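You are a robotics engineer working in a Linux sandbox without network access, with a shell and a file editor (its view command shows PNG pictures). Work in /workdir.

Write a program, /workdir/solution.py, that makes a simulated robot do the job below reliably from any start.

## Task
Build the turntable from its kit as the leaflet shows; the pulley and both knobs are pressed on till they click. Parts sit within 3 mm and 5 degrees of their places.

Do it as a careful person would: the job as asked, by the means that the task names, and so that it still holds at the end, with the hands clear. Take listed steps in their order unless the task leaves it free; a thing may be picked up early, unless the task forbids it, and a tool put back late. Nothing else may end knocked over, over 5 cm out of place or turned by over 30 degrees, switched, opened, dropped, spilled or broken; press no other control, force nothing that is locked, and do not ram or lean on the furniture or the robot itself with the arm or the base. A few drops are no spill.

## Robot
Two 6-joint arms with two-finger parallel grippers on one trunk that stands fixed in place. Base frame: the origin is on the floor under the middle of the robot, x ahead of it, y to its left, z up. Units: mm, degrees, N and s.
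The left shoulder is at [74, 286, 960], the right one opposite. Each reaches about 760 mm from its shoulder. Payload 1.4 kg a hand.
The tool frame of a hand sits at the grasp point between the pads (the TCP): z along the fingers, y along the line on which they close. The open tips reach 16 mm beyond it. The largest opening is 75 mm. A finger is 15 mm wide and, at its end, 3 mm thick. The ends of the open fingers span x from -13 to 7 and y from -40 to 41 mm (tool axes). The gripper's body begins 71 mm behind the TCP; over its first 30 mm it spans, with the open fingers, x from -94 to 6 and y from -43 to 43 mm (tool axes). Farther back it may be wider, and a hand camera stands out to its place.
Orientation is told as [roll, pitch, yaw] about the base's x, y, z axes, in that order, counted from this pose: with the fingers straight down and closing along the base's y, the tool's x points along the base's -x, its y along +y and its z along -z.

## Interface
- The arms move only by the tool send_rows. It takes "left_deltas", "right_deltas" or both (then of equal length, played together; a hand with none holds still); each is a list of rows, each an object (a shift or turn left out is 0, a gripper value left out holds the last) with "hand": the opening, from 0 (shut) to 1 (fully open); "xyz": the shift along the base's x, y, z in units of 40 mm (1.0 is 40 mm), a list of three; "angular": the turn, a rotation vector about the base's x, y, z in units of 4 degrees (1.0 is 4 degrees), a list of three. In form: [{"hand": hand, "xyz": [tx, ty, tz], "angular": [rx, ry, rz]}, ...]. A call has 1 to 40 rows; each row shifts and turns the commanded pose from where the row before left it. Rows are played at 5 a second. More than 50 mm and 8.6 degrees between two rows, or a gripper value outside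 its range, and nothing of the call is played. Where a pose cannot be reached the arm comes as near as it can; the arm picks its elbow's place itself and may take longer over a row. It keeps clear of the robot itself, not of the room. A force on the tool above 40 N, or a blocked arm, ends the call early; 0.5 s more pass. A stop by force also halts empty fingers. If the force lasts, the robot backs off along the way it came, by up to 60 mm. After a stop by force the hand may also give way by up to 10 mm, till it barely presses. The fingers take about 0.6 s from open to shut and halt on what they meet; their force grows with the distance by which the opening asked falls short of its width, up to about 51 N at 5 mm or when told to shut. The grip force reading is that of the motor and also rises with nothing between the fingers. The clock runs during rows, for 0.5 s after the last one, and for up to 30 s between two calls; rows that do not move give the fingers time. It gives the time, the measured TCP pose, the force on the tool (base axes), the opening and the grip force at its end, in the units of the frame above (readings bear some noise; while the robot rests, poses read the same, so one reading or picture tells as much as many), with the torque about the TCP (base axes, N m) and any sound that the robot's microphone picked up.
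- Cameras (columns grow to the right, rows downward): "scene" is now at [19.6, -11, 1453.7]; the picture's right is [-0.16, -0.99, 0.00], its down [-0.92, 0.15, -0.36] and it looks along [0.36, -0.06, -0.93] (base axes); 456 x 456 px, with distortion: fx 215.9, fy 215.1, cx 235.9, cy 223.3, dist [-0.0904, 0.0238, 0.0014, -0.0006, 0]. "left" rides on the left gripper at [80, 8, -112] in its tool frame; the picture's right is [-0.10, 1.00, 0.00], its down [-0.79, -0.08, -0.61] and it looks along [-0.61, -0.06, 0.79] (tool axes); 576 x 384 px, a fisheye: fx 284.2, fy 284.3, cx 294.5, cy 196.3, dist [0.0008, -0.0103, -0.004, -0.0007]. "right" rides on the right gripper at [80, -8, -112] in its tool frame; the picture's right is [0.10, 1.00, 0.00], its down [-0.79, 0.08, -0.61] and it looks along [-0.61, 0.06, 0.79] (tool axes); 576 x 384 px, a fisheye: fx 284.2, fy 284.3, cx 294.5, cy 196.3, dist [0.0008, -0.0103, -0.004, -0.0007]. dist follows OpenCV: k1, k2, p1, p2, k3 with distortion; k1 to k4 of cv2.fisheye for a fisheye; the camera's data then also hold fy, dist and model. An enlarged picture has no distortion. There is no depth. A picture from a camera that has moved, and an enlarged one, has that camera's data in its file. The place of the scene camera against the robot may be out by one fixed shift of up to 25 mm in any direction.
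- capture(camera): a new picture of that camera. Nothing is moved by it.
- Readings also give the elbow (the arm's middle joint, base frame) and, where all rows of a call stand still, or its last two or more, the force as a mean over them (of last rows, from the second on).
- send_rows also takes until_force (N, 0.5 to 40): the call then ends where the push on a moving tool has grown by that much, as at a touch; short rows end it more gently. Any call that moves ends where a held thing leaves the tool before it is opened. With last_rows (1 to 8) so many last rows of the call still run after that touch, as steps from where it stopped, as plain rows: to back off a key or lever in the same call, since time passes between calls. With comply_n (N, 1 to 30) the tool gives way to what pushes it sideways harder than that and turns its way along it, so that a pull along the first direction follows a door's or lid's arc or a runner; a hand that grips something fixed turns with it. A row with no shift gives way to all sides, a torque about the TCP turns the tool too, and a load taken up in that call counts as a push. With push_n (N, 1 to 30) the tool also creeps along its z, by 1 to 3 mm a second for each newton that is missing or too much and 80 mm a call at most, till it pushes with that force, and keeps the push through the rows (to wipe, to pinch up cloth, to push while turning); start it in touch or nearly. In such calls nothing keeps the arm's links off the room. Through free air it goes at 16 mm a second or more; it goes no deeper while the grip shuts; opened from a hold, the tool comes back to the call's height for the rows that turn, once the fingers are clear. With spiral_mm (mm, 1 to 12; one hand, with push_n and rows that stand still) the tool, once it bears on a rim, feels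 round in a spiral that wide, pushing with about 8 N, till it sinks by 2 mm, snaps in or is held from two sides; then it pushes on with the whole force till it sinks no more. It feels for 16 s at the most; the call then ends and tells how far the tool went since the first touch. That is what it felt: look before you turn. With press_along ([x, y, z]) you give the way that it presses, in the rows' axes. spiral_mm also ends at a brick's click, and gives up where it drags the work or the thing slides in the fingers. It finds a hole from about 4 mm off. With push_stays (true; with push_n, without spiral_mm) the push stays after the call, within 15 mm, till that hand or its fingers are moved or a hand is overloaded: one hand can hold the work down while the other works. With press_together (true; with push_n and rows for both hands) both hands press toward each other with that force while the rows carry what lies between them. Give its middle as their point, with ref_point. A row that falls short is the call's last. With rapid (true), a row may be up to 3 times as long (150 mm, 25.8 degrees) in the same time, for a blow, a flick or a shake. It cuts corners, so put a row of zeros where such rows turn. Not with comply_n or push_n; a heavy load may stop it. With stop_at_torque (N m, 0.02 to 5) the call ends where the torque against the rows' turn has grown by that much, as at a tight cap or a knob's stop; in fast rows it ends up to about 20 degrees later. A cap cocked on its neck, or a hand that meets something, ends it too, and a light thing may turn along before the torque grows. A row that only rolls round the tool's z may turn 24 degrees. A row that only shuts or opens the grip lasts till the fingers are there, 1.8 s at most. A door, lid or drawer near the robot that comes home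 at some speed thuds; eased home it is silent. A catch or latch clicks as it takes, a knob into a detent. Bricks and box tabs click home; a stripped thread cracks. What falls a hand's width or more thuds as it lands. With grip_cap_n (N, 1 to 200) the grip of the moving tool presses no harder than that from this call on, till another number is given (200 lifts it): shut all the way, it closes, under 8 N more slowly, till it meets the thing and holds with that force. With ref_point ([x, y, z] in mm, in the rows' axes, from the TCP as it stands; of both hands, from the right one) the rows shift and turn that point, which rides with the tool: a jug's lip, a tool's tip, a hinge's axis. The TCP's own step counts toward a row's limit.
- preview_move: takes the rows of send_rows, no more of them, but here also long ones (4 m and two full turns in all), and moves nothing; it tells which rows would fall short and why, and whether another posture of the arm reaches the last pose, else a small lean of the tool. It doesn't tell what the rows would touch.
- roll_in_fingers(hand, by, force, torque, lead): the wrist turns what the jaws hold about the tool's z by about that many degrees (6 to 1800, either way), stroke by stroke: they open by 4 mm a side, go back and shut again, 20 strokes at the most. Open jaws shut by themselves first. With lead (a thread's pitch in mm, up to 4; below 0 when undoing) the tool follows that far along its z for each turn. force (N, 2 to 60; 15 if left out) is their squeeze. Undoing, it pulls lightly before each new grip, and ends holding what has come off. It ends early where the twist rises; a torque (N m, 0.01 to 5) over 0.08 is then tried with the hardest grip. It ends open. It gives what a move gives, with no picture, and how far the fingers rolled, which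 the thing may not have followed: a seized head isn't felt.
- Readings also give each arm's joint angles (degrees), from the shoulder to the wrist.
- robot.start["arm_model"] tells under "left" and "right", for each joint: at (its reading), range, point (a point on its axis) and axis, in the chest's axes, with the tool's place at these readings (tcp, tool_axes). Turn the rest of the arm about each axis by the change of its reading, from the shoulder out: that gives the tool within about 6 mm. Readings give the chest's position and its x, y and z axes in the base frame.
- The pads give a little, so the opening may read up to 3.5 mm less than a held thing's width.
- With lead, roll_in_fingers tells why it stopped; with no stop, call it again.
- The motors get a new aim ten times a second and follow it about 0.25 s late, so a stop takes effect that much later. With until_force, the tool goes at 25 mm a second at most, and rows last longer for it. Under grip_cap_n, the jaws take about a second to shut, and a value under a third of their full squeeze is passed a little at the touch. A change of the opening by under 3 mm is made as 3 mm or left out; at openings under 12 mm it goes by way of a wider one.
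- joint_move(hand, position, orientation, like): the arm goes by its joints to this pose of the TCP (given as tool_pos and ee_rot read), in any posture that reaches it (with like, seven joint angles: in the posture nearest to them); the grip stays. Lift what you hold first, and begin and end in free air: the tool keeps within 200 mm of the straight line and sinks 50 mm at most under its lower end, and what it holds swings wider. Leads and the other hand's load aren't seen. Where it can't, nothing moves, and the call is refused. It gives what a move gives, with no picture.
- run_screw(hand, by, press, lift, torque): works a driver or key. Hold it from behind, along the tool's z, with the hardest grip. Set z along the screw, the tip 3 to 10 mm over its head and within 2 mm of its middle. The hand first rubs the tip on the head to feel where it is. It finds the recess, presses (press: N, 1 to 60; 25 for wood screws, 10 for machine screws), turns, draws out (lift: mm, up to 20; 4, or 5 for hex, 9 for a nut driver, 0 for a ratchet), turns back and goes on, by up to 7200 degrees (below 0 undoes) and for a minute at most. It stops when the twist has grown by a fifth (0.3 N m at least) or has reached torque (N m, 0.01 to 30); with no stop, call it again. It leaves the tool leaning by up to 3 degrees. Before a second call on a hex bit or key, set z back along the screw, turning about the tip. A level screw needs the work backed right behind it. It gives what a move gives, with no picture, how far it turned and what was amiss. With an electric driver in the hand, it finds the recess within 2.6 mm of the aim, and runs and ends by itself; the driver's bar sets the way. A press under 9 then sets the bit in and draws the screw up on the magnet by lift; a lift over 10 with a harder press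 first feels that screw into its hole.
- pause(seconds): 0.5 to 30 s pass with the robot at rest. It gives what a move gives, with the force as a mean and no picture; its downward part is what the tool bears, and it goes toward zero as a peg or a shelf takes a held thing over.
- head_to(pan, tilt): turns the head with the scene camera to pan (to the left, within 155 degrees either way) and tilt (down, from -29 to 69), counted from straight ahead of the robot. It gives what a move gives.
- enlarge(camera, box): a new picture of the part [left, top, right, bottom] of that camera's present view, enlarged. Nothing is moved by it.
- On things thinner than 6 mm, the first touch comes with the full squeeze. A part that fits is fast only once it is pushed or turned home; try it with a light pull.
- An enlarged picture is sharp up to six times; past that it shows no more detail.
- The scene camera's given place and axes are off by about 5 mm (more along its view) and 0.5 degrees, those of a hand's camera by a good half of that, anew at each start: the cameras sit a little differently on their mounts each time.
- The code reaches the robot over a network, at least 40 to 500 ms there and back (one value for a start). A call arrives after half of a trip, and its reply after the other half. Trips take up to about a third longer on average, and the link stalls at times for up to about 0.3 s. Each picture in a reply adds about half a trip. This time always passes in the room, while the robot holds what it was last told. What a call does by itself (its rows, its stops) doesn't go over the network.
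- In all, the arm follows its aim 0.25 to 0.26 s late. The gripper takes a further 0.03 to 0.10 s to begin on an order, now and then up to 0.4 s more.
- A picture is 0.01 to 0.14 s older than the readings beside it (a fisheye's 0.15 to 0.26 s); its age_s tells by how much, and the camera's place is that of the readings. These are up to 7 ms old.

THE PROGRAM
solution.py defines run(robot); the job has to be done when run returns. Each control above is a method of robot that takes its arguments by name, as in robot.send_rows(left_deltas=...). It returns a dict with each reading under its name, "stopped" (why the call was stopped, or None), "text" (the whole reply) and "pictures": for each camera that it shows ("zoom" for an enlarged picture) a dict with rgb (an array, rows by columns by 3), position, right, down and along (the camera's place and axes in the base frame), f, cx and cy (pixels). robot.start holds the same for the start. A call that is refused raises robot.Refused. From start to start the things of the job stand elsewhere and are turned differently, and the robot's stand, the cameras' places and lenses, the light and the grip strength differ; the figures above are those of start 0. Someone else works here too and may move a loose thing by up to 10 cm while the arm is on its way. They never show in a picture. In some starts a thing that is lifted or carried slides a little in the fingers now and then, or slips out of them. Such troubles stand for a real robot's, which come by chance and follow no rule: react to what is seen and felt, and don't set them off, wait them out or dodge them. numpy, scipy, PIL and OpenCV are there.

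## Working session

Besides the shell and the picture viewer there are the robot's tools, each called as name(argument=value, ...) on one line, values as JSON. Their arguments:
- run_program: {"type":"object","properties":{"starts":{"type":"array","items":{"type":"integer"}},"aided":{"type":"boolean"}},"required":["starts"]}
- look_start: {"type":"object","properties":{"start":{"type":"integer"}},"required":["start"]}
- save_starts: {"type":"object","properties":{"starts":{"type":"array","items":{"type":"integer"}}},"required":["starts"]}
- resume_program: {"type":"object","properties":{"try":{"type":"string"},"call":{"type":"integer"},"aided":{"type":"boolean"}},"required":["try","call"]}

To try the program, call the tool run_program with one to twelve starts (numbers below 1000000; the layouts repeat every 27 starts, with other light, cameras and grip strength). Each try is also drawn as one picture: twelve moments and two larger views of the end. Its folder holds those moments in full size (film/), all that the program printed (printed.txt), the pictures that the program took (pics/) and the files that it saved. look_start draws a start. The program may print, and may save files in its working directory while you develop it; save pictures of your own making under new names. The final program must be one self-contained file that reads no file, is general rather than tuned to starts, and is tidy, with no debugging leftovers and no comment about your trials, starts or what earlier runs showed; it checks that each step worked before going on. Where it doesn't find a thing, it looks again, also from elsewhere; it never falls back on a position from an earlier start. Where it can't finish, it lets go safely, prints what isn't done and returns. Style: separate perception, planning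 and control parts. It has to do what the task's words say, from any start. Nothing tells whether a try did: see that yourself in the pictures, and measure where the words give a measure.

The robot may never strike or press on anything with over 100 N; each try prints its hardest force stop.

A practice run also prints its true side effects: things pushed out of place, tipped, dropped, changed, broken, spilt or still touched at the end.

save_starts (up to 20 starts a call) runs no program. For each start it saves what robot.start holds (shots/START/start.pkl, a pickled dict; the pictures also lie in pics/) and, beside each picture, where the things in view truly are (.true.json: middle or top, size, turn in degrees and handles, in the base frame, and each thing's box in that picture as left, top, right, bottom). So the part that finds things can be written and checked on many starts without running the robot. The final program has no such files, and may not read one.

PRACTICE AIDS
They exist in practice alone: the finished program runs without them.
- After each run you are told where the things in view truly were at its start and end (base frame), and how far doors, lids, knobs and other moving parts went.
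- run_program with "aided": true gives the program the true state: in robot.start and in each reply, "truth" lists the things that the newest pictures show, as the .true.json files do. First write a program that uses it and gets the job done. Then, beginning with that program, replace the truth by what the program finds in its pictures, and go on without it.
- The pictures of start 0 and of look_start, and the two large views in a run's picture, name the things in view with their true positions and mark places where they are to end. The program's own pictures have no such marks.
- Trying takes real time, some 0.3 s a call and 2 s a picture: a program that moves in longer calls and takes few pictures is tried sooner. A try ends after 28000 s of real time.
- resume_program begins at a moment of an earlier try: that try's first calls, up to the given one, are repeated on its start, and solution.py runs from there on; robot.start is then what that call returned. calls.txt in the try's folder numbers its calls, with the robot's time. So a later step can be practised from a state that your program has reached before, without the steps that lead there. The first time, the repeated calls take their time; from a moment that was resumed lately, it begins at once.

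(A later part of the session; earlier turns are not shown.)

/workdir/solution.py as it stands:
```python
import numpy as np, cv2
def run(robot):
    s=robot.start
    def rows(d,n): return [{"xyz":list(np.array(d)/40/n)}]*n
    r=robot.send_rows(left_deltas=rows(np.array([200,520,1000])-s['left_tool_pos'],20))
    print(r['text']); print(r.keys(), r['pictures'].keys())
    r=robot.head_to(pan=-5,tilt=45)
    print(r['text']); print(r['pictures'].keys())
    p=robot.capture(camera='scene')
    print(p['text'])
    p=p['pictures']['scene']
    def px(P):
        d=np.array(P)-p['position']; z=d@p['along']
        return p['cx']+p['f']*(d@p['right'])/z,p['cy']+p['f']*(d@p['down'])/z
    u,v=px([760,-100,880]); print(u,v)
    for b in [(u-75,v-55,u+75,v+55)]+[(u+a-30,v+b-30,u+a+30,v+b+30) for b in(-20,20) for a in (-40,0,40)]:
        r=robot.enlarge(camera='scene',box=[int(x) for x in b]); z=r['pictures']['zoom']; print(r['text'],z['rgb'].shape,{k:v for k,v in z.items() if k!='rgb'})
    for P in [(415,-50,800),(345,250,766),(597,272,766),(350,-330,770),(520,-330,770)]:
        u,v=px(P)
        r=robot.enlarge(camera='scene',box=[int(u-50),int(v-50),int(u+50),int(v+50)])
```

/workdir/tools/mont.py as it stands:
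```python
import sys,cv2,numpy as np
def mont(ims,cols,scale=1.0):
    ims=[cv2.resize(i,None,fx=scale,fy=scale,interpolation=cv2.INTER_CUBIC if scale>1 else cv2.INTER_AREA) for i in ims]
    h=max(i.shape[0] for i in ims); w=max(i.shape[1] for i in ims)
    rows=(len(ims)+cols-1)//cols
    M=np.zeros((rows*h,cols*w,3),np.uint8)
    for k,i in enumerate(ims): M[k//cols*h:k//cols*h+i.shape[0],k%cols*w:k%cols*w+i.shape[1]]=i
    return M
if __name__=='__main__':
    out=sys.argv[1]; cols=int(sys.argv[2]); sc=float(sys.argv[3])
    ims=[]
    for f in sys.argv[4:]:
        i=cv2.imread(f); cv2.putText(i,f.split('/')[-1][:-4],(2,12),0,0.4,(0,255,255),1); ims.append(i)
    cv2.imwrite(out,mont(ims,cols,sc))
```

```bash
cd /workdir; mkdir -p src exp; cat > src/a_geometry.py <<'E'
import cv2
import numpy as np
from scipy.spatial.transform import Rotation

# ============================================================================
# Geometry. A pose is a 4 x 4 matrix; lengths are in mm.
# ============================================================================

X, Y, Z = np.eye(3)


def unit(v):
    v = np.asarray(v, float)
    return v / np.maximum(np.linalg.norm(v, axis=-1, keepdims=True), 1e-12)


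def norm(v):
    return float(np.linalg.norm(v))


def turn(axis, degrees):
    """Rotation matrix about an axis."""
    return cv2.Rodrigues(unit(axis) * np.radians(degrees))[0]


def turn_by(vector):
    """Rotation matrix of a rotation vector (radians)."""
    return cv2.Rodrigues(np.asarray(vector, float))[0]


def turn_vector(rotation):
    return Rotation.from_matrix(rotation).as_rotvec()


def angle_of(rotation):
    return float(np.degrees(np.arccos(np.clip((np.trace(rotation[:3, :3]) - 1) / 2, -1, 1))))


def angle_between(a, b):
    return float(np.degrees(np.arccos(np.clip(unit(a) @ unit(b), -1, 1))))


def align(a, b):
    """The least rotation that takes direction a to direction b."""
    axis = np.cross(unit(a), unit(b))
    if norm(axis) < 1e-9:
        axis = np.cross(a, X if abs(unit(a)[0]) < 0.9 else Y)
    return turn(axis, angle_between(a, b))


def pose(rotation=None, position=(0, 0, 0)):
    result = np.eye(4)
    if rotation is not None:
        result[:3, :3] = rotation
    result[:3, 3] = position
    return result


def inverse(p):
    result = np.zeros_like(p)
    result[..., :3, :3] = np.swapaxes(p[..., :3, :3], -1, -2)
    result[..., :3, 3] = -(result[..., :3, :3] @ p[..., :3, 3:])[..., 0]
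    result[..., 3, 3] = 1
    return result


def apply(p, points):
    return np.asarray(points, float) @ p[:3, :3].T + p[:3, 3]


def shifted(p, shift):
    result = p.copy()
    result[..., :3, 3] += shift
    return result


def turned_about(p, rotation, point):
    """Pose p after a rotation about a point."""
    return pose(rotation, point - rotation @ point) @ p


def between(a, b, share):
    """The pose that lies the given share of the way from a to b."""
    rotation = turn_by(turn_vector(b[:3, :3] @ a[:3, :3].T) * share) @ a[:3, :3]
    return pose(rotation, a[:3, 3] + (b[:3, 3] - a[:3, 3]) * share)


def yaw_of(p):
    return float(np.degrees(np.arctan2(p[1, 0], p[0, 0])))


def wrap(degrees, period=360):
    return (degrees + period / 2) % period - period / 2


FINGERS_DOWN = np.diag([-1.0, 1.0, -1.0])
E
cat > exp/common.py <<'E'
import pickle
class Log:
    def __init__(self,robot):
        self.r=robot; self.start=robot.start; self.Refused=robot.Refused; self.log=[('start',{},self.strip(robot.start),None)]; self.last=robot.start; self.tag=None
    def strip(self,r):
        r=dict(r); r['pictures']={c:{k:v for k,v in p.items() if k!='rgb'} for c,p in r.get('pictures',{}).items()}; return r
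    def __getattr__(self,n):
        def f(**k):
            r=getattr(self.r,n)(**k); self.log.append((n,k,self.strip(r),self.tag))
            if 'left_tool_pos' in r: self.last=r
            return r
        return f
    def save(self): pickle.dump(self.log,open('log.pkl','wb'))
def rd(r,h): return pose(Rotation.from_euler('xyz',r[h+'_ee_rot'],degrees=True).as_matrix()@FINGERS_DOWN,r[h+'_tool_pos'])
def tool(p,yaw=0,tilt=0): return pose(turn(Z,yaw)@turn(Y,-tilt)@FINGERS_DOWN,p)
def mkrows(a,b,step=30,deg=6,hand=None):
    d=b[:3,3]-a[:3,3]; w=np.degrees(turn_vector(b[:3,:3]@a[:3,:3].T))
    n=int(max(1,np.ceil(norm(d)/step),np.ceil(norm(w)/deg)))
    r={'xyz':(d/40/n).tolist(),'angular':(w/4/n).tolist()}
    if hand is not None: r['hand']=hand
    return [r]*n
def go(R,h,T,step=30,hand=None,**k):
    return R.send_rows(**{h+'_deltas':mkrows(rd(R.last,h),T,step,hand=hand)},**k)
def fish(p,P):
    d=np.array(P,float)-p['position']; x,y,z=d@p['right'],d@p['down'],d@p['along']
    r=np.hypot(x,y); t=np.arctan2(r,z)
    return p['cx']+p['f']*t*x/r,p['cy']+p['f']*t*y/r
def show(r,h,s=''): print(s,r['clock'],r[h+'_tool_pos'],r[h+'_ee_rot'],'F',r[h+'_wrist_force'],'gap',r[h+'_finger_gap'],r[h+'_gripper_force'],r['stopped'] or '')
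def run(robot):
    R=Log(robot)
    try: main(R)
    finally: R.save()
E
cat > exp/e1.py <<'E'
def main(R):
    h='right'
    R.send_rows(left_deltas=mkrows(rd(R.last,'left'),tool([200,520,1000])),)
    T=tool([380,-330,900])
    for i in range(3): show(go(R,h,T),h,'goto')
    show(R.send_rows(right_deltas=[{}]),h,'zero')
    show(R.send_rows(right_deltas=[{}]*5),h,'zero')
    print(R.last['text'])
    for ax in range(3):
        for st in (0.5,0.5,0.5,0.5,-0.5,-0.5,-0.5,-0.5,2,2,-2,-2,10,-10):
            d=[0,0,0]; d[ax]=st/40
            show(R.send_rows(right_deltas=[{'xyz':d}]),h,f'ax{ax} {st}')
    things={}
    for t in R.start['truth']: things[(t['name'],tuple(t['centre']))]=t
    print(R.start['truth'][0])
    for (n,c),t in things.items():
        if c[1]>-70 or 'turntable' in n: continue
        c=np.array(c)
        az=np.degrees(np.arctan2(c[1]+300,c[0]-60)); d=np.hypot(c[1]+300,c[0]-60)
        T=tool(c+[0,0,0],az,25 if d>480 else 0); T[2,3]=880
        T[:3,3]-=turn(Z,az)@X*(10 if d>480 else -20)
        R.tag=n
        show(go(R,h,T),h,n)
        R.pause(seconds=0.5)
        p=R.capture(camera=h)['pictures'][h]
        u,v=fish(p,c); w=100 if max(t['size'])<50 else 130
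        z=R.enlarge(camera=h,box=[int(u-w),int(max(0,v-w/1.5)),int(u+w),int(v+w/1.5)])
        print(z['text'],{k:v for k,v in z['pictures']['zoom'].items() if k!='rgb'},p['along'],z['pictures']['zoom']['rgb'].shape)
E
cat > tools/exp.sh <<'E'
cat src/a_geometry.py exp/common.py exp/$1.py > solution.py
E
sh tools/exp.sh e1
```

```text
(no output)
```

run_program(starts=[0], aided=true)

```text
start 0: the program ran to its end; ended at 102 s after 96 calls; force stops 0; side effects: none; picture: runs/005_start0/film.png
truly, at the start (base frame, mm): turntable plinth middle [415.0, -50.0, 797.0], turned -90.0 degrees; brass bearing middle [266.0, -79.0, 774.0], turned 109.0 degrees; steel spindle middle [363.0, -488.0, 793.0], turned -41.0 degrees; spoked platter middle [345.0, 250.0, 766.0], turned -90.0 degrees; cork mat middle [597.0, 272.0, 766.0], turned -176.0 degrees; record weight middle [303.0, -277.0, 772.0], turned 92.0 degrees; blue motor middle [593.0, -129.0, 782.0], turned 33.0 degrees; idler wheel middle [470.0, -474.0, 764.0], turned 28.0 degrees; arm pillar middle [358.0, -238.0, 796.0], turned 12.0 degrees; arm rest middle [450.0, -320.0, 793.0], turned -90.0 degrees; tone arm middle [536.0, -353.0, 771.0], turned 0.0 degrees; counterweight ring middle [591.0, -256.0, 766.0], turned 155.0 degrees; brass pulley middle [409.0, -369.0, 767.0], turned -46.0 degrees; cream knob middle [251.0, -184.0, 767.0], turned -123.0 degrees; cream knob middle [488.0, -344.0, 767.0], turned -62.0 degrees; turntable kit board middle [435.0, -50.0, 766.0], turned -90.0 degrees
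truly, at the end (base frame, mm): turntable plinth middle [415.0, -50.0, 797.0], turned -90.0 degrees; brass bearing middle [266.0, -79.0, 774.0], turned 109.0 degrees; steel spindle middle [363.0, -488.0, 793.0], turned -41.0 degrees; spoked platter middle [345.0, 250.0, 766.0], turned -90.0 degrees; cork mat middle [597.0, 272.0, 766.0], turned -176.0 degrees; record weight middle [303.0, -277.0, 772.0], turned 92.0 degrees; blue motor middle [593.0, -129.0, 782.0], turned 33.0 degrees; idler wheel middle [470.0, -474.0, 764.0], turned 28.0 degrees; arm pillar middle [358.0, -238.0, 796.0], turned 12.0 degrees; arm rest middle [450.0, -320.0, 793.0], turned -90.0 degrees; tone arm middle [536.0, -353.0, 771.0], turned 0.0 degrees; counterweight ring middle [591.0, -256.0, 766.0], turned 155.0 degrees; brass pulley middle [409.0, -369.0, 767.0], turned -46.0 degrees; cream knob middle [251.0, -184.0, 767.0], turned -123.0 degrees; cream knob middle [488.0, -344.0, 767.0], turned -62.0 degrees; turntable kit leaflet middle [746.0, -120.0, 883.0], turned -92.0 degrees
38] (576, 576, 3)
arm rest 80.0 [469.4, -323.0, 882.9] [-0.4, -0.5, -2.8] F [-1.8, 0.1, -0.4] gap 75.0 0.0 
1.68 times; it has an f, cx and cy of its own {'position': array([ 389.3, -326.1,  994.3]), 'right': array([-0.0498,  0.9987, -0.0077]), 'down': array([0.7837, 0.0438, 0.6196]), 'along': array([ 0.6192,  0.0249, -0.7849]), 'f': 477.2, 'cx': 273.0, 'cy': 520.8, 'age_s': 0.213} [ 0.6192  0.0249 -0.7849] (576, 576, 3)
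tone arm 83.2 [520.5, -340.5, 878.8] [0.0, 0.5, -5.0] F [0.7, 0.0, 0.5] gap 75.0 0.0 
1.80 times; it has an f, cx and cy of its own {'position': array([ 442.4, -341.6,  990.4]), 'right': array([-1.190e-02,  9.999e-01,  2.000e-04]), 'down': array([0.7943, 0.0094, 0.6075]), 'along': array([ 0.6074,  0.0073, -0.7943]), 'f': 511.8, 'cx': 328.6, 'cy': 452.1, 'age_s': 0.195} [ 0.6074  0.0073 -0.7943] (576, 576, 3)
counterweight ring 86.7 [580.7, -260.6, 881.9] [0.4, -25.2, 4.2] F [0.1, 0.6, -0.2] gap 75.0 0.2 
2.26 times; it has an f, cx and cy of its own {'position': array([ 462.6, -278.1,  949.6]), 'right': array([-0.1666,  0.9855, -0.034 ]), 'down': array([0.4448, 0.1059, 0.8894]), 'along': array([ 0.8801,  0.133 , -0.4559]), 'f': 642.5, 'cx': 260.4, 'cy': 654.3, 'age_s': 0.215} [ 0.8801  0.133  -0.4559] (576, 576, 3)
brass pulley 90.7 [429.5, -371.6, 879.2] [0.0, -0.3, -11.1] F [2.9, -0.1, -0.1] gap 75.0 0.0 
2.34 times; it has an f, cx and cy of its own {'position': array([ 349.7, -364.1,  990.6]), 'right': array([ 9.460e-02,  9.955e-01, -2.000e-04]), 'down': array([ 0.7841, -0.0744,  0.6162]), 'along': array([ 0.6134, -0.0585, -0.7876]), 'f': 663.9, 'cx': 286.1, 'cy': 607.4, 'age_s': 0.208} [ 0.6134 -0.0585 -0.7876] (576, 576, 3)
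cream knob 95.1 [268.1, -175.8, 881.8] [0.1, 0.3, 31.4] F [0.9, 1.7, 0.6] gap 75.0 0.0 
2.35 times; it has an f, cx and cy of its own {'position': array([ 205. , -223.9,  994.2]), 'right': array([-0.6047,  0.7964,  0.0008]), 'down': array([0.6327, 0.4799, 0.6077]), 'along': array([ 0.4837,  0.3681, -0.7942]), 'f': 668.9, 'cx': 273.3, 'cy': 599.5, 'age_s': 0.202} [ 0.4837  0.3681 -0.7942] (576, 576, 3)
cream knob 99.7 [508.5, -344.5, 880.6] [-0.2, -0.1, -5.7] F [-4.0, 0.7, -0.3] gap 75.0 0.1 
2.33 times; it has an f, cx and cy of its own {'position': array([ 429.5, -343.9,  992.1]), 'right': array([ 0.0038,  1.    , -0.0044]), 'down': array([ 7.883e-01, -3.000e-04,  6.153e-01]), 'along': array([ 0.6153, -0.0058, -0.7883]), 'f': 662.5, 'cx': 286.1, 'cy': 611.2, 'age_s': 0.22} [ 0.6153 -0.0058 -0.7883] (576, 576, 3)
```

```bash
cd /workdir; D=$(ls -d runs/*|tail -1); ls $D; head -72 $D/printed.txt | cut -c1-200
```

```text
calls.txt
film
film.png
log.pkl
pics
printed.txt
solution.py
goto 6.6 [379.5, -329.3, 901.8] [0.4, 0.1, 0.2] F [-2.8, -0.2, 0.2] gap 75.0 0.2 
goto 7.5 [380.6, -330.4, 899.2] [0.1, -0.3, -0.1] F [1.1, 0.2, 0.4] gap 75.0 0.1 
goto 8.4 [380.0, -330.2, 899.3] [-0.2, 0.1, 0.1] F [0.1, 0.5, -0.6] gap 75.0 0.0 
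zero 9.4 [380.2, -330.4, 899.4] [-0.2, 0.1, 0.0] F [-1.1, 0.1, -1.0] gap 75.0 0.1 
zero 11.1 [380.2, -330.4, 899.4] [-0.2, 0.1, 0.0] F [-1.5, 0.3, -1.0] gap 75.0 0.1 
clock: 11.1
left_tool_pos: [198.7, 522.5, 1001.0]
left_ee_rot: [0.2, 0.0, 0.0]
left_wrist_force: [0.0, -0.5, 0.0]
left_mean force: [-0.4, -0.89, -0.54]
left_wrist_torque: [0.0, 0.01, -0.02]
left_finger_gap: 75.0
left_gripper_force: 0.1
left_joint angles: [-50.5, 3.4, 0.0, 96.3, 80.2, 90.2, -50.5]
left_elbow: [82.9, 328.1, 1224.0]
right_tool_pos: [380.2, -330.4, 899.4]
right_ee_rot: [-0.2, 0.1, 0.0]
right_wrist_force: [-1.5, 0.3, -1.0]
right_mean force: [-0.72, 0.18, -0.27]
right_wrist_torque: [0.01, -0.02, -0.01]
right_finger_gap: 75.0
right_gripper_force: 0.1
right_joint angles: [-4.7, 22.7, 0.0, 95.8, 61.7, 90.2, -4.7]
right_elbow: [181.2, -310.0, 1203.9]
right joints allow a turn about the tool's z of: [130.0, -120.0]
chest position: [-0.0, -0.0, 959.9]
chest axes: [[1.0, 0.0, 0.0], [0.0, 1.0, 0.0], [0.0, 0.0, 1.0]]
head pan, tilt: [-9.5, 68.6]
ax0 0.5 12.0 [380.8, -330.1, 899.8] [-0.2, 0.0, 0.0] F [-1.5, 0.6, -0.2] gap 75.0 0.2 
ax0 0.5 12.9 [380.3, -330.0, 899.1] [-0.2, 0.1, 0.0] F [-0.2, -0.1, -0.1] gap 75.0 0.0 
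ax0 0.5 13.8 [381.5, -329.9, 899.3] [-0.2, 0.1, 0.0] F [-1.0, -0.2, -0.8] gap 75.0 0.0 
ax0 0.5 14.7 [381.6, -329.9, 899.3] [-0.2, 0.1, 0.0] F [-1.0, -0.3, 0.4] gap 75.0 0.0 
ax0 -0.5 15.7 [381.6, -329.9, 899.3] [-0.2, 0.1, 0.0] F [-0.9, 0.0, -0.1] gap 75.0 0.1 
ax0 -0.5 16.6 [381.8, -330.4, 899.5] [-0.2, 0.1, 0.0] F [-1.5, 0.1, -0.4] gap 75.0 0.1 
ax0 -0.5 17.6 [381.6, -329.9, 899.5] [-0.2, 0.1, 0.0] F [0.3, -0.3, 0.0] gap 75.0 0.0 
ax0 -0.5 18.5 [381.2, -330.2, 899.3] [-0.2, 0.2, -0.1] F [0.4, -0.1, 0.0] gap 75.0 0.1 
ax0 2 19.4 [382.2, -330.3, 899.2] [-0.2, 0.1, 0.0] F [-1.1, 0.1, 0.0] gap 75.0 0.1 
ax0 2 20.3 [384.0, -330.1, 898.5] [-0.1, 0.2, 0.0] F [-1.4, -0.1, -0.6] gap 75.0 0.0 
ax0 -2 21.2 [382.6, -330.7, 897.9] [-0.1, 0.3, -0.1] F [1.7, -0.3, -0.9] gap 75.0 0.1 
ax0 -2 22.1 [380.0, -330.6, 897.6] [-0.1, 0.4, -0.2] F [0.6, -0.8, 0.5] gap 75.0 0.0 
ax0 10 23.0 [390.5, -330.5, 897.7] [-0.2, 0.2, -0.1] F [-2.1, -0.2, -1.1] gap 75.0 0.1 
ax0 -10 23.9 [379.9, -329.7, 896.9] [-0.1, 0.4, -0.1] F [1.7, 0.3, -0.1] gap 75.0 0.0 
ax1 0.5 24.8 [379.8, -329.5, 897.6] [-0.1, 0.3, 0.0] F [1.5, -0.6, 0.5] gap 75.0 0.0 
ax1 0.5 25.8 [379.9, -329.5, 897.6] [-0.1, 0.3, 0.0] F [1.4, 0.0, -0.1] gap 75.0 0.0 
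ax1 0.5 26.7 [379.9, -329.5, 897.6] [-0.1, 0.3, 0.0] F [0.7, 0.5, 0.1] gap 75.0 0.0 
ax1 0.5 27.6 [380.0, -328.7, 897.4] [-0.1, 0.3, 0.0] F [1.7, 0.5, 0.4] gap 75.0 0.0 
ax1 -0.5 28.5 [379.5, -329.0, 897.2] [-0.1, 0.4, -0.1] F [1.3, -0.9, -0.1] gap 75.0 0.1 
ax1 -0.5 29.4 [379.6, -328.6, 897.8] [-0.1, 0.3, -0.1] F [1.4, 0.0, 0.2] gap 75.0 0.1 
ax1 -0.5 30.3 [379.3, -328.8, 897.3] [-0.1, 0.4, -0.1] F [1.8, 0.2, 1.6] gap 75.0 0.0 
ax1 -0.5 31.3 [380.0, -329.5, 898.0] [-0.1, 0.3, -0.2] F [-0.2, -0.3, -0.4] gap 75.0 0.0 
ax1 2 32.2 [380.4, -327.7, 898.3] [-0.1, 0.2, -0.1] F [-0.8, 0.0, -1.9] gap 75.0 0.1 
ax1 2 33.1 [381.1, -325.8, 899.0] [-0.1, 0.2, 0.0] F [-1.0, -0.9, -1.5] gap 75.0 0.1 
ax1 -2 34.0 [380.8, -327.0, 898.8] [-0.1, 0.2, -0.2] F [-0.1, 0.6, 0.5] gap 75.0 0.1 
ax1 -2 35.0 [380.8, -328.9, 899.7] [-0.1, 0.2, -0.2] F [-0.7, 0.7, -0.7] gap 75.0 0.2 
ax1 10 35.9 [380.0, -320.8, 899.1] [-0.1, 0.3, 0.0] F [0.9, -0.1, 0.9] gap 75.0 0.0 
ax1 -10 36.8 [379.9, -330.5, 899.3] [-0.1, 0.2, -0.2] F [1.1, 0.8, -0.9] gap 75.0 0.2 
ax2 0.5 37.7 [379.8, -330.4, 899.2] [-0.1, 0.3, -0.2] F [0.7, -0.1, 0.8] gap 75.0 0.1 
ax2 0.5 38.6 [379.8, -330.4, 899.2] [-0.1, 0.3, -0.2] F [0.6, 0.6, 1.1] gap 75.0 0.1 
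ax2 0.5 39.6 [379.8, -329.7, 899.6] [-0.1, 0.3, -0.1] F [0.2, 0.6, -1.4] gap 75.0 0.0 
ax2 0.5 40.5 [379.8, -329.7, 899.6] [-0.1, 0.3, -0.1] F [-0.6, 0.1, -0.6] gap 75.0 0.0 
ax2 -0.5 41.4 [379.8, -329.2, 899.5] [-0.1, 0.3, -0.1] F [0.1, -1.0, 0.5] gap 75.0 0.1 
ax2 -0.5 42.3 [380.6, -329.8, 900.3] [-0.2, 0.2, -0.1] F [-2.4, -1.1, -0.2] gap 75.0 0.1 
ax2 -0.5 43.2 [380.5, -329.7, 899.9] [-0.1, 0.2, -0.1] F [0.0, 0.8, 0.8] gap 75.0 0.1 
ax2 -0.5 44.2 [380.5, -329.7, 900.0] [-0.1, 0.2, -0.1] F [0.1, -0.5, 0.4] gap 75.0 0.1 
ax2 2 45.1 [379.5, -330.0, 899.6] [-0.1, 0.3, -0.1] F [0.3, -0.6, -0.2] gap 75.0 0.1 
ax2 2 46.0 [380.3, -329.7, 901.4] [-0.1, 0.2, -0.1] F [-0.7, 0.8, -1.7] gap 75.0 0.1 
ax2 -2 46.9 [380.4, -329.9, 900.8] [-0.1, 0.2, -0.1] F [0.9, 0.0, -0.1] gap 75.0 0.0 
ax2 -2 47.8 [380.2, -329.7, 899.4] [-0.1, 0.2, -0.1] F [0.4, 0.1, -0.5] gap 75.0 0.0 
ax2 10 48.7 [379.6, -329.4, 907.0] [-0.1, 0.3, -0.1] F [0.7, 0.2, -0.3] gap 75.0 0.1 
ax2 -10 49.7 [379.4, -330.5, 898.2] [-0.2, 0.2, -0.2] F [0.3, 1.0, -0.1] gap 75.0 0.0 
{'name': 'turntable plinth', 'centre': [415.0, -50.0, 797.0], 'size': [300.0, 230.0, 76.0], 'yaw': -90.0, 'tilt': 0, 'foot_top_z': [759.0, 835.0]}
brass bearing 52.4 [280.4, -64.7, 881.9] [0.0, 0.0, 47.3] F [-0.5, -1.2, -0.3] gap 75.0 0.2 
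```

```bash
cd /workdir; P=runs/005_start0/pics; python3 tools/mont.py v/m.png 4 0.8 $P/*_zoom.png; python3 tools/mont.py v/m2.png 2 1.3 $(ls $P/*_right.png | sed -n '2p;4p;7p;10p')
```

```text
(no output)
```

View /workdir/v/m.png

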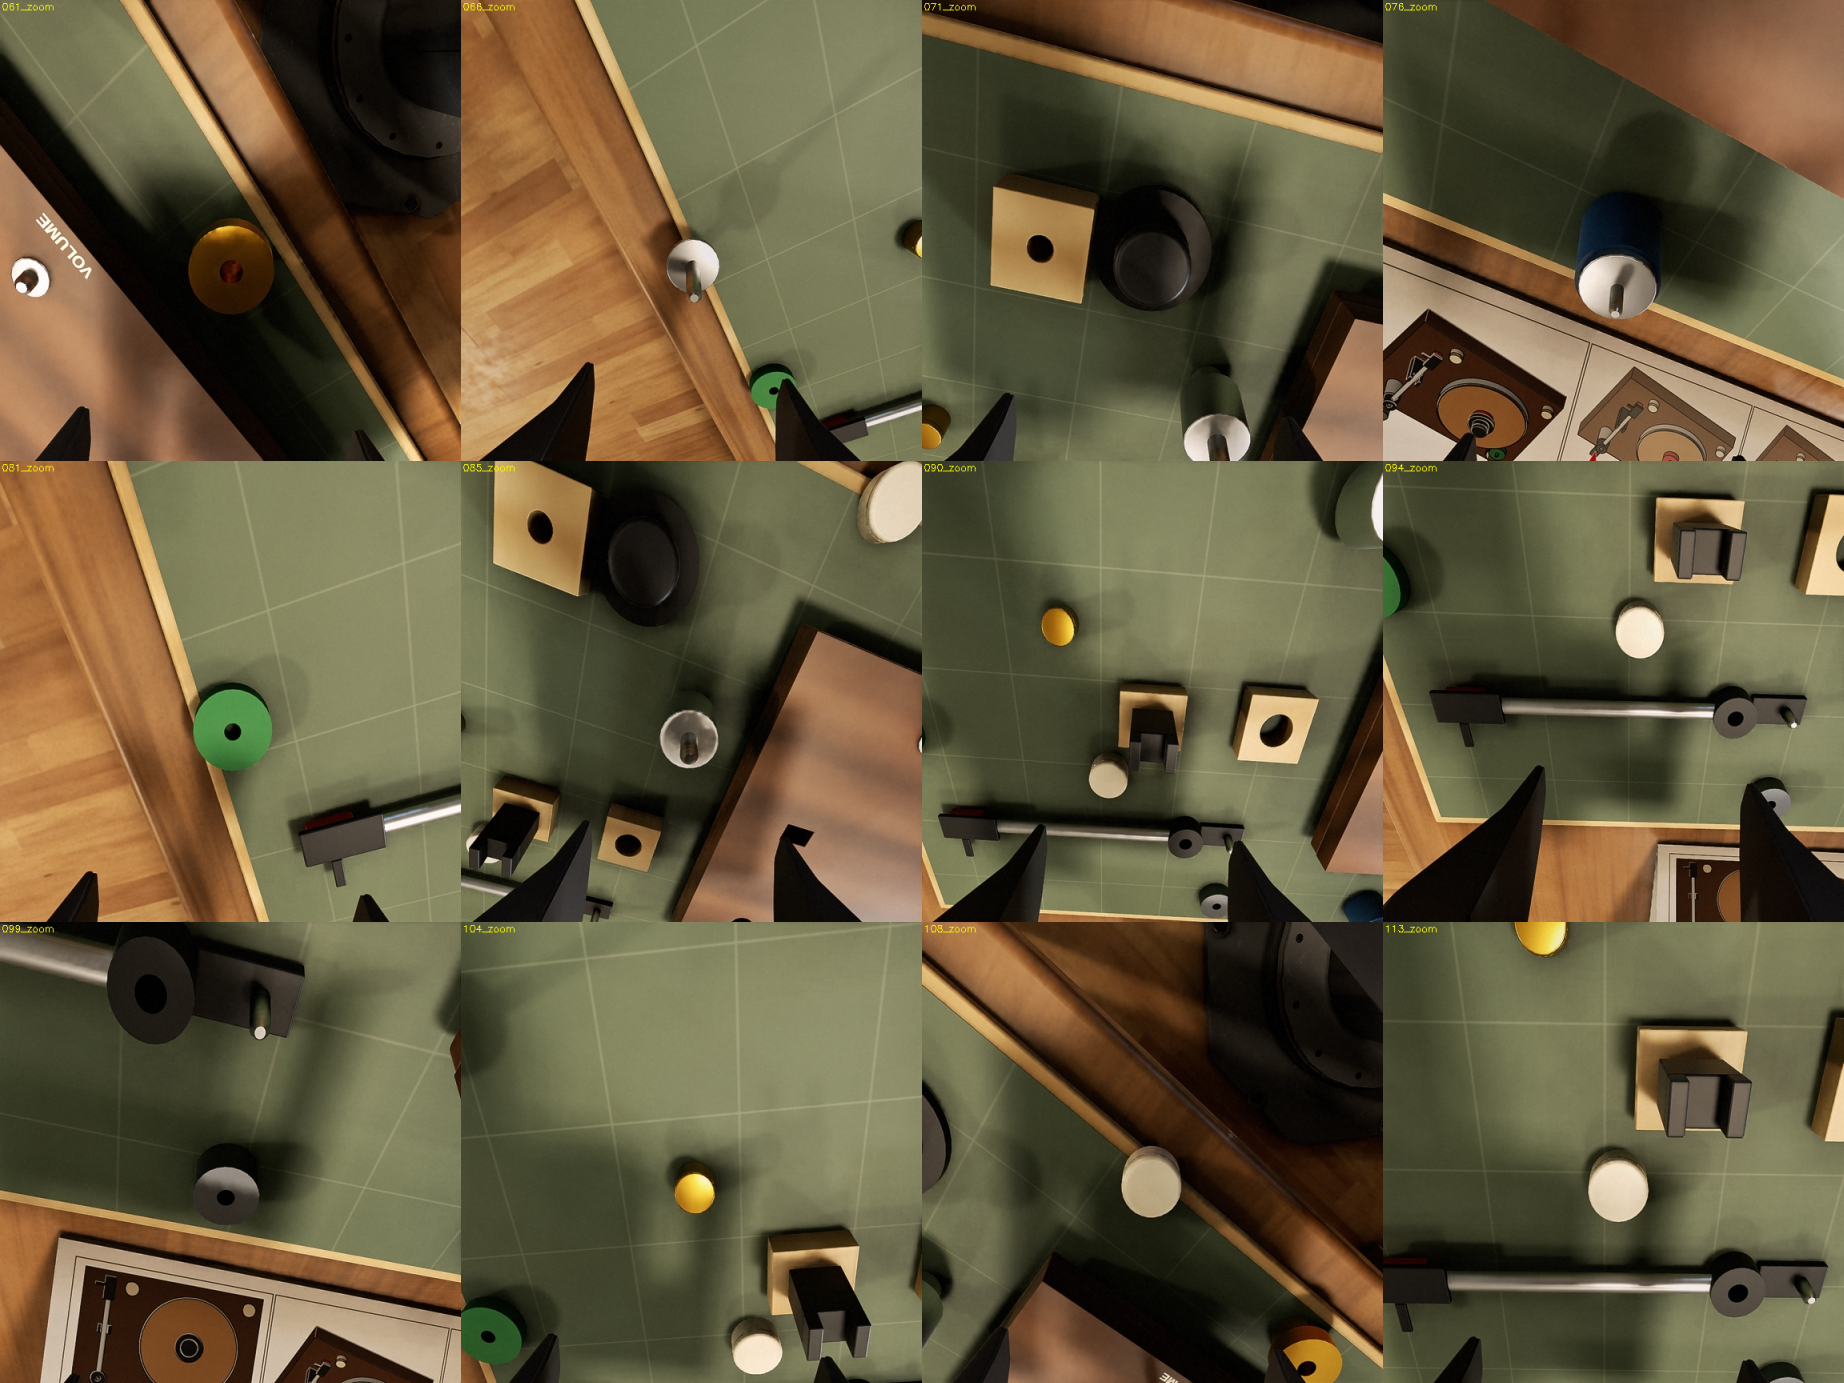

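View /workdir/v/m2.png

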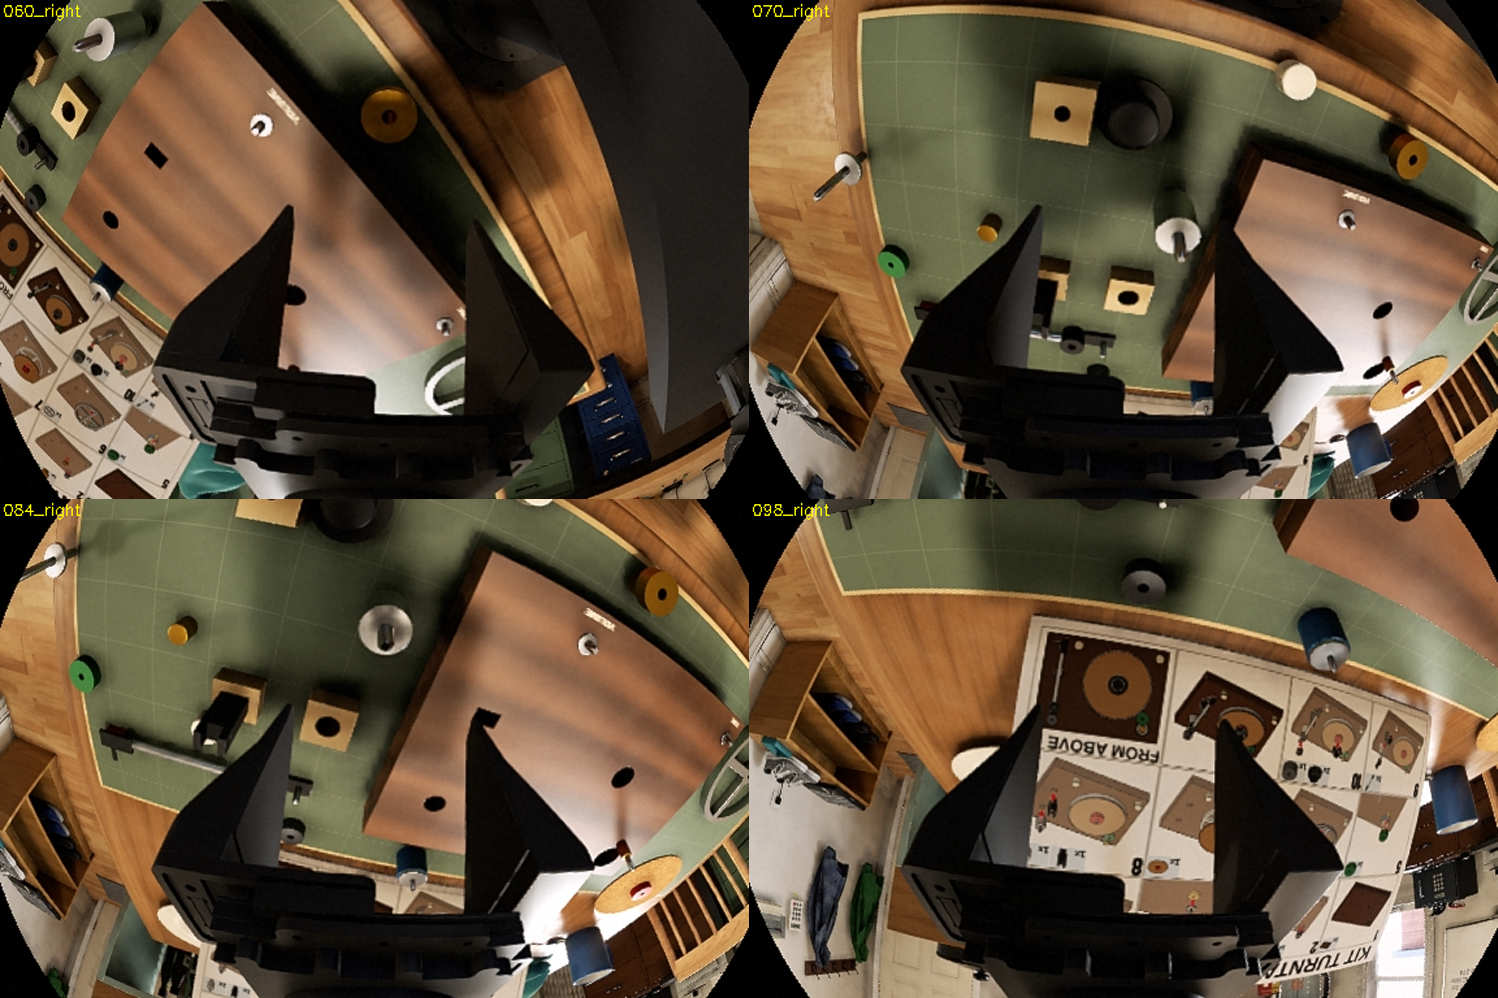

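```bash
cd /workdir; cat > exp/e2.py <<'E'
def radial(p,xy):
    K=np.array([[p['f'],0,p['cx']],[0,p['fy'],p['cy']],[0,0,1]])
    return cv2.projectPoints(np.c_[xy,np.ones(len(xy))],np.zeros(3),np.zeros(3),K,np.array(p['dist']))[0][:,0]
def main(R):
    a=mkrows(rd(R.last,'left'),tool([200,520,1000]),45); n=len(a)
    d=(np.array([200,-520,1000])-R.last['right_tool_pos'])/40/n
    R.send_rows(left_deltas=a,right_deltas=[{'xyz':d.tolist()}]*n)
    R.head_to(pan=0,tilt=69)
    p=R.capture(camera='scene')['pictures']['scene']
    B=np.array([t for t in R.start['truth'] if 'board' in t['name']][0]['centre'])
    C=np.array([[B[0]+x,B[1]+y,z] for x in(-225,310) for y in(-520,470) for z in (750,800)])-p['position']
    xy=np.c_[C@p['right'],C@p['down']]/(C@p['along'])[:,None]
    lo,hi=xy.min(0),xy.max(0)
    side=0.36
    nx,ny=np.ceil((hi-lo)/(side*0.96)).astype(int)
    for y in np.linspace(lo[1],hi[1]-side,ny):
        for x in np.linspace(lo[0],hi[0]-side,nx):
            q=radial(p,np.array([[x,y+side/2],[x+side/2,y],[x+side,y+side/2],[x+side/2,y+side]]))
            z=R.enlarge(camera='scene',box=[float(q[0,0]),float(q[1,1]),float(q[2,0]),float(q[3,1])])['pictures']['zoom']
    print(nx,ny,z['f'],456/side,-z['cx']/z['f'],x,-z['cy']/z['f'],y)
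E
sh tools/exp.sh e2
```

```text
(no output)
```

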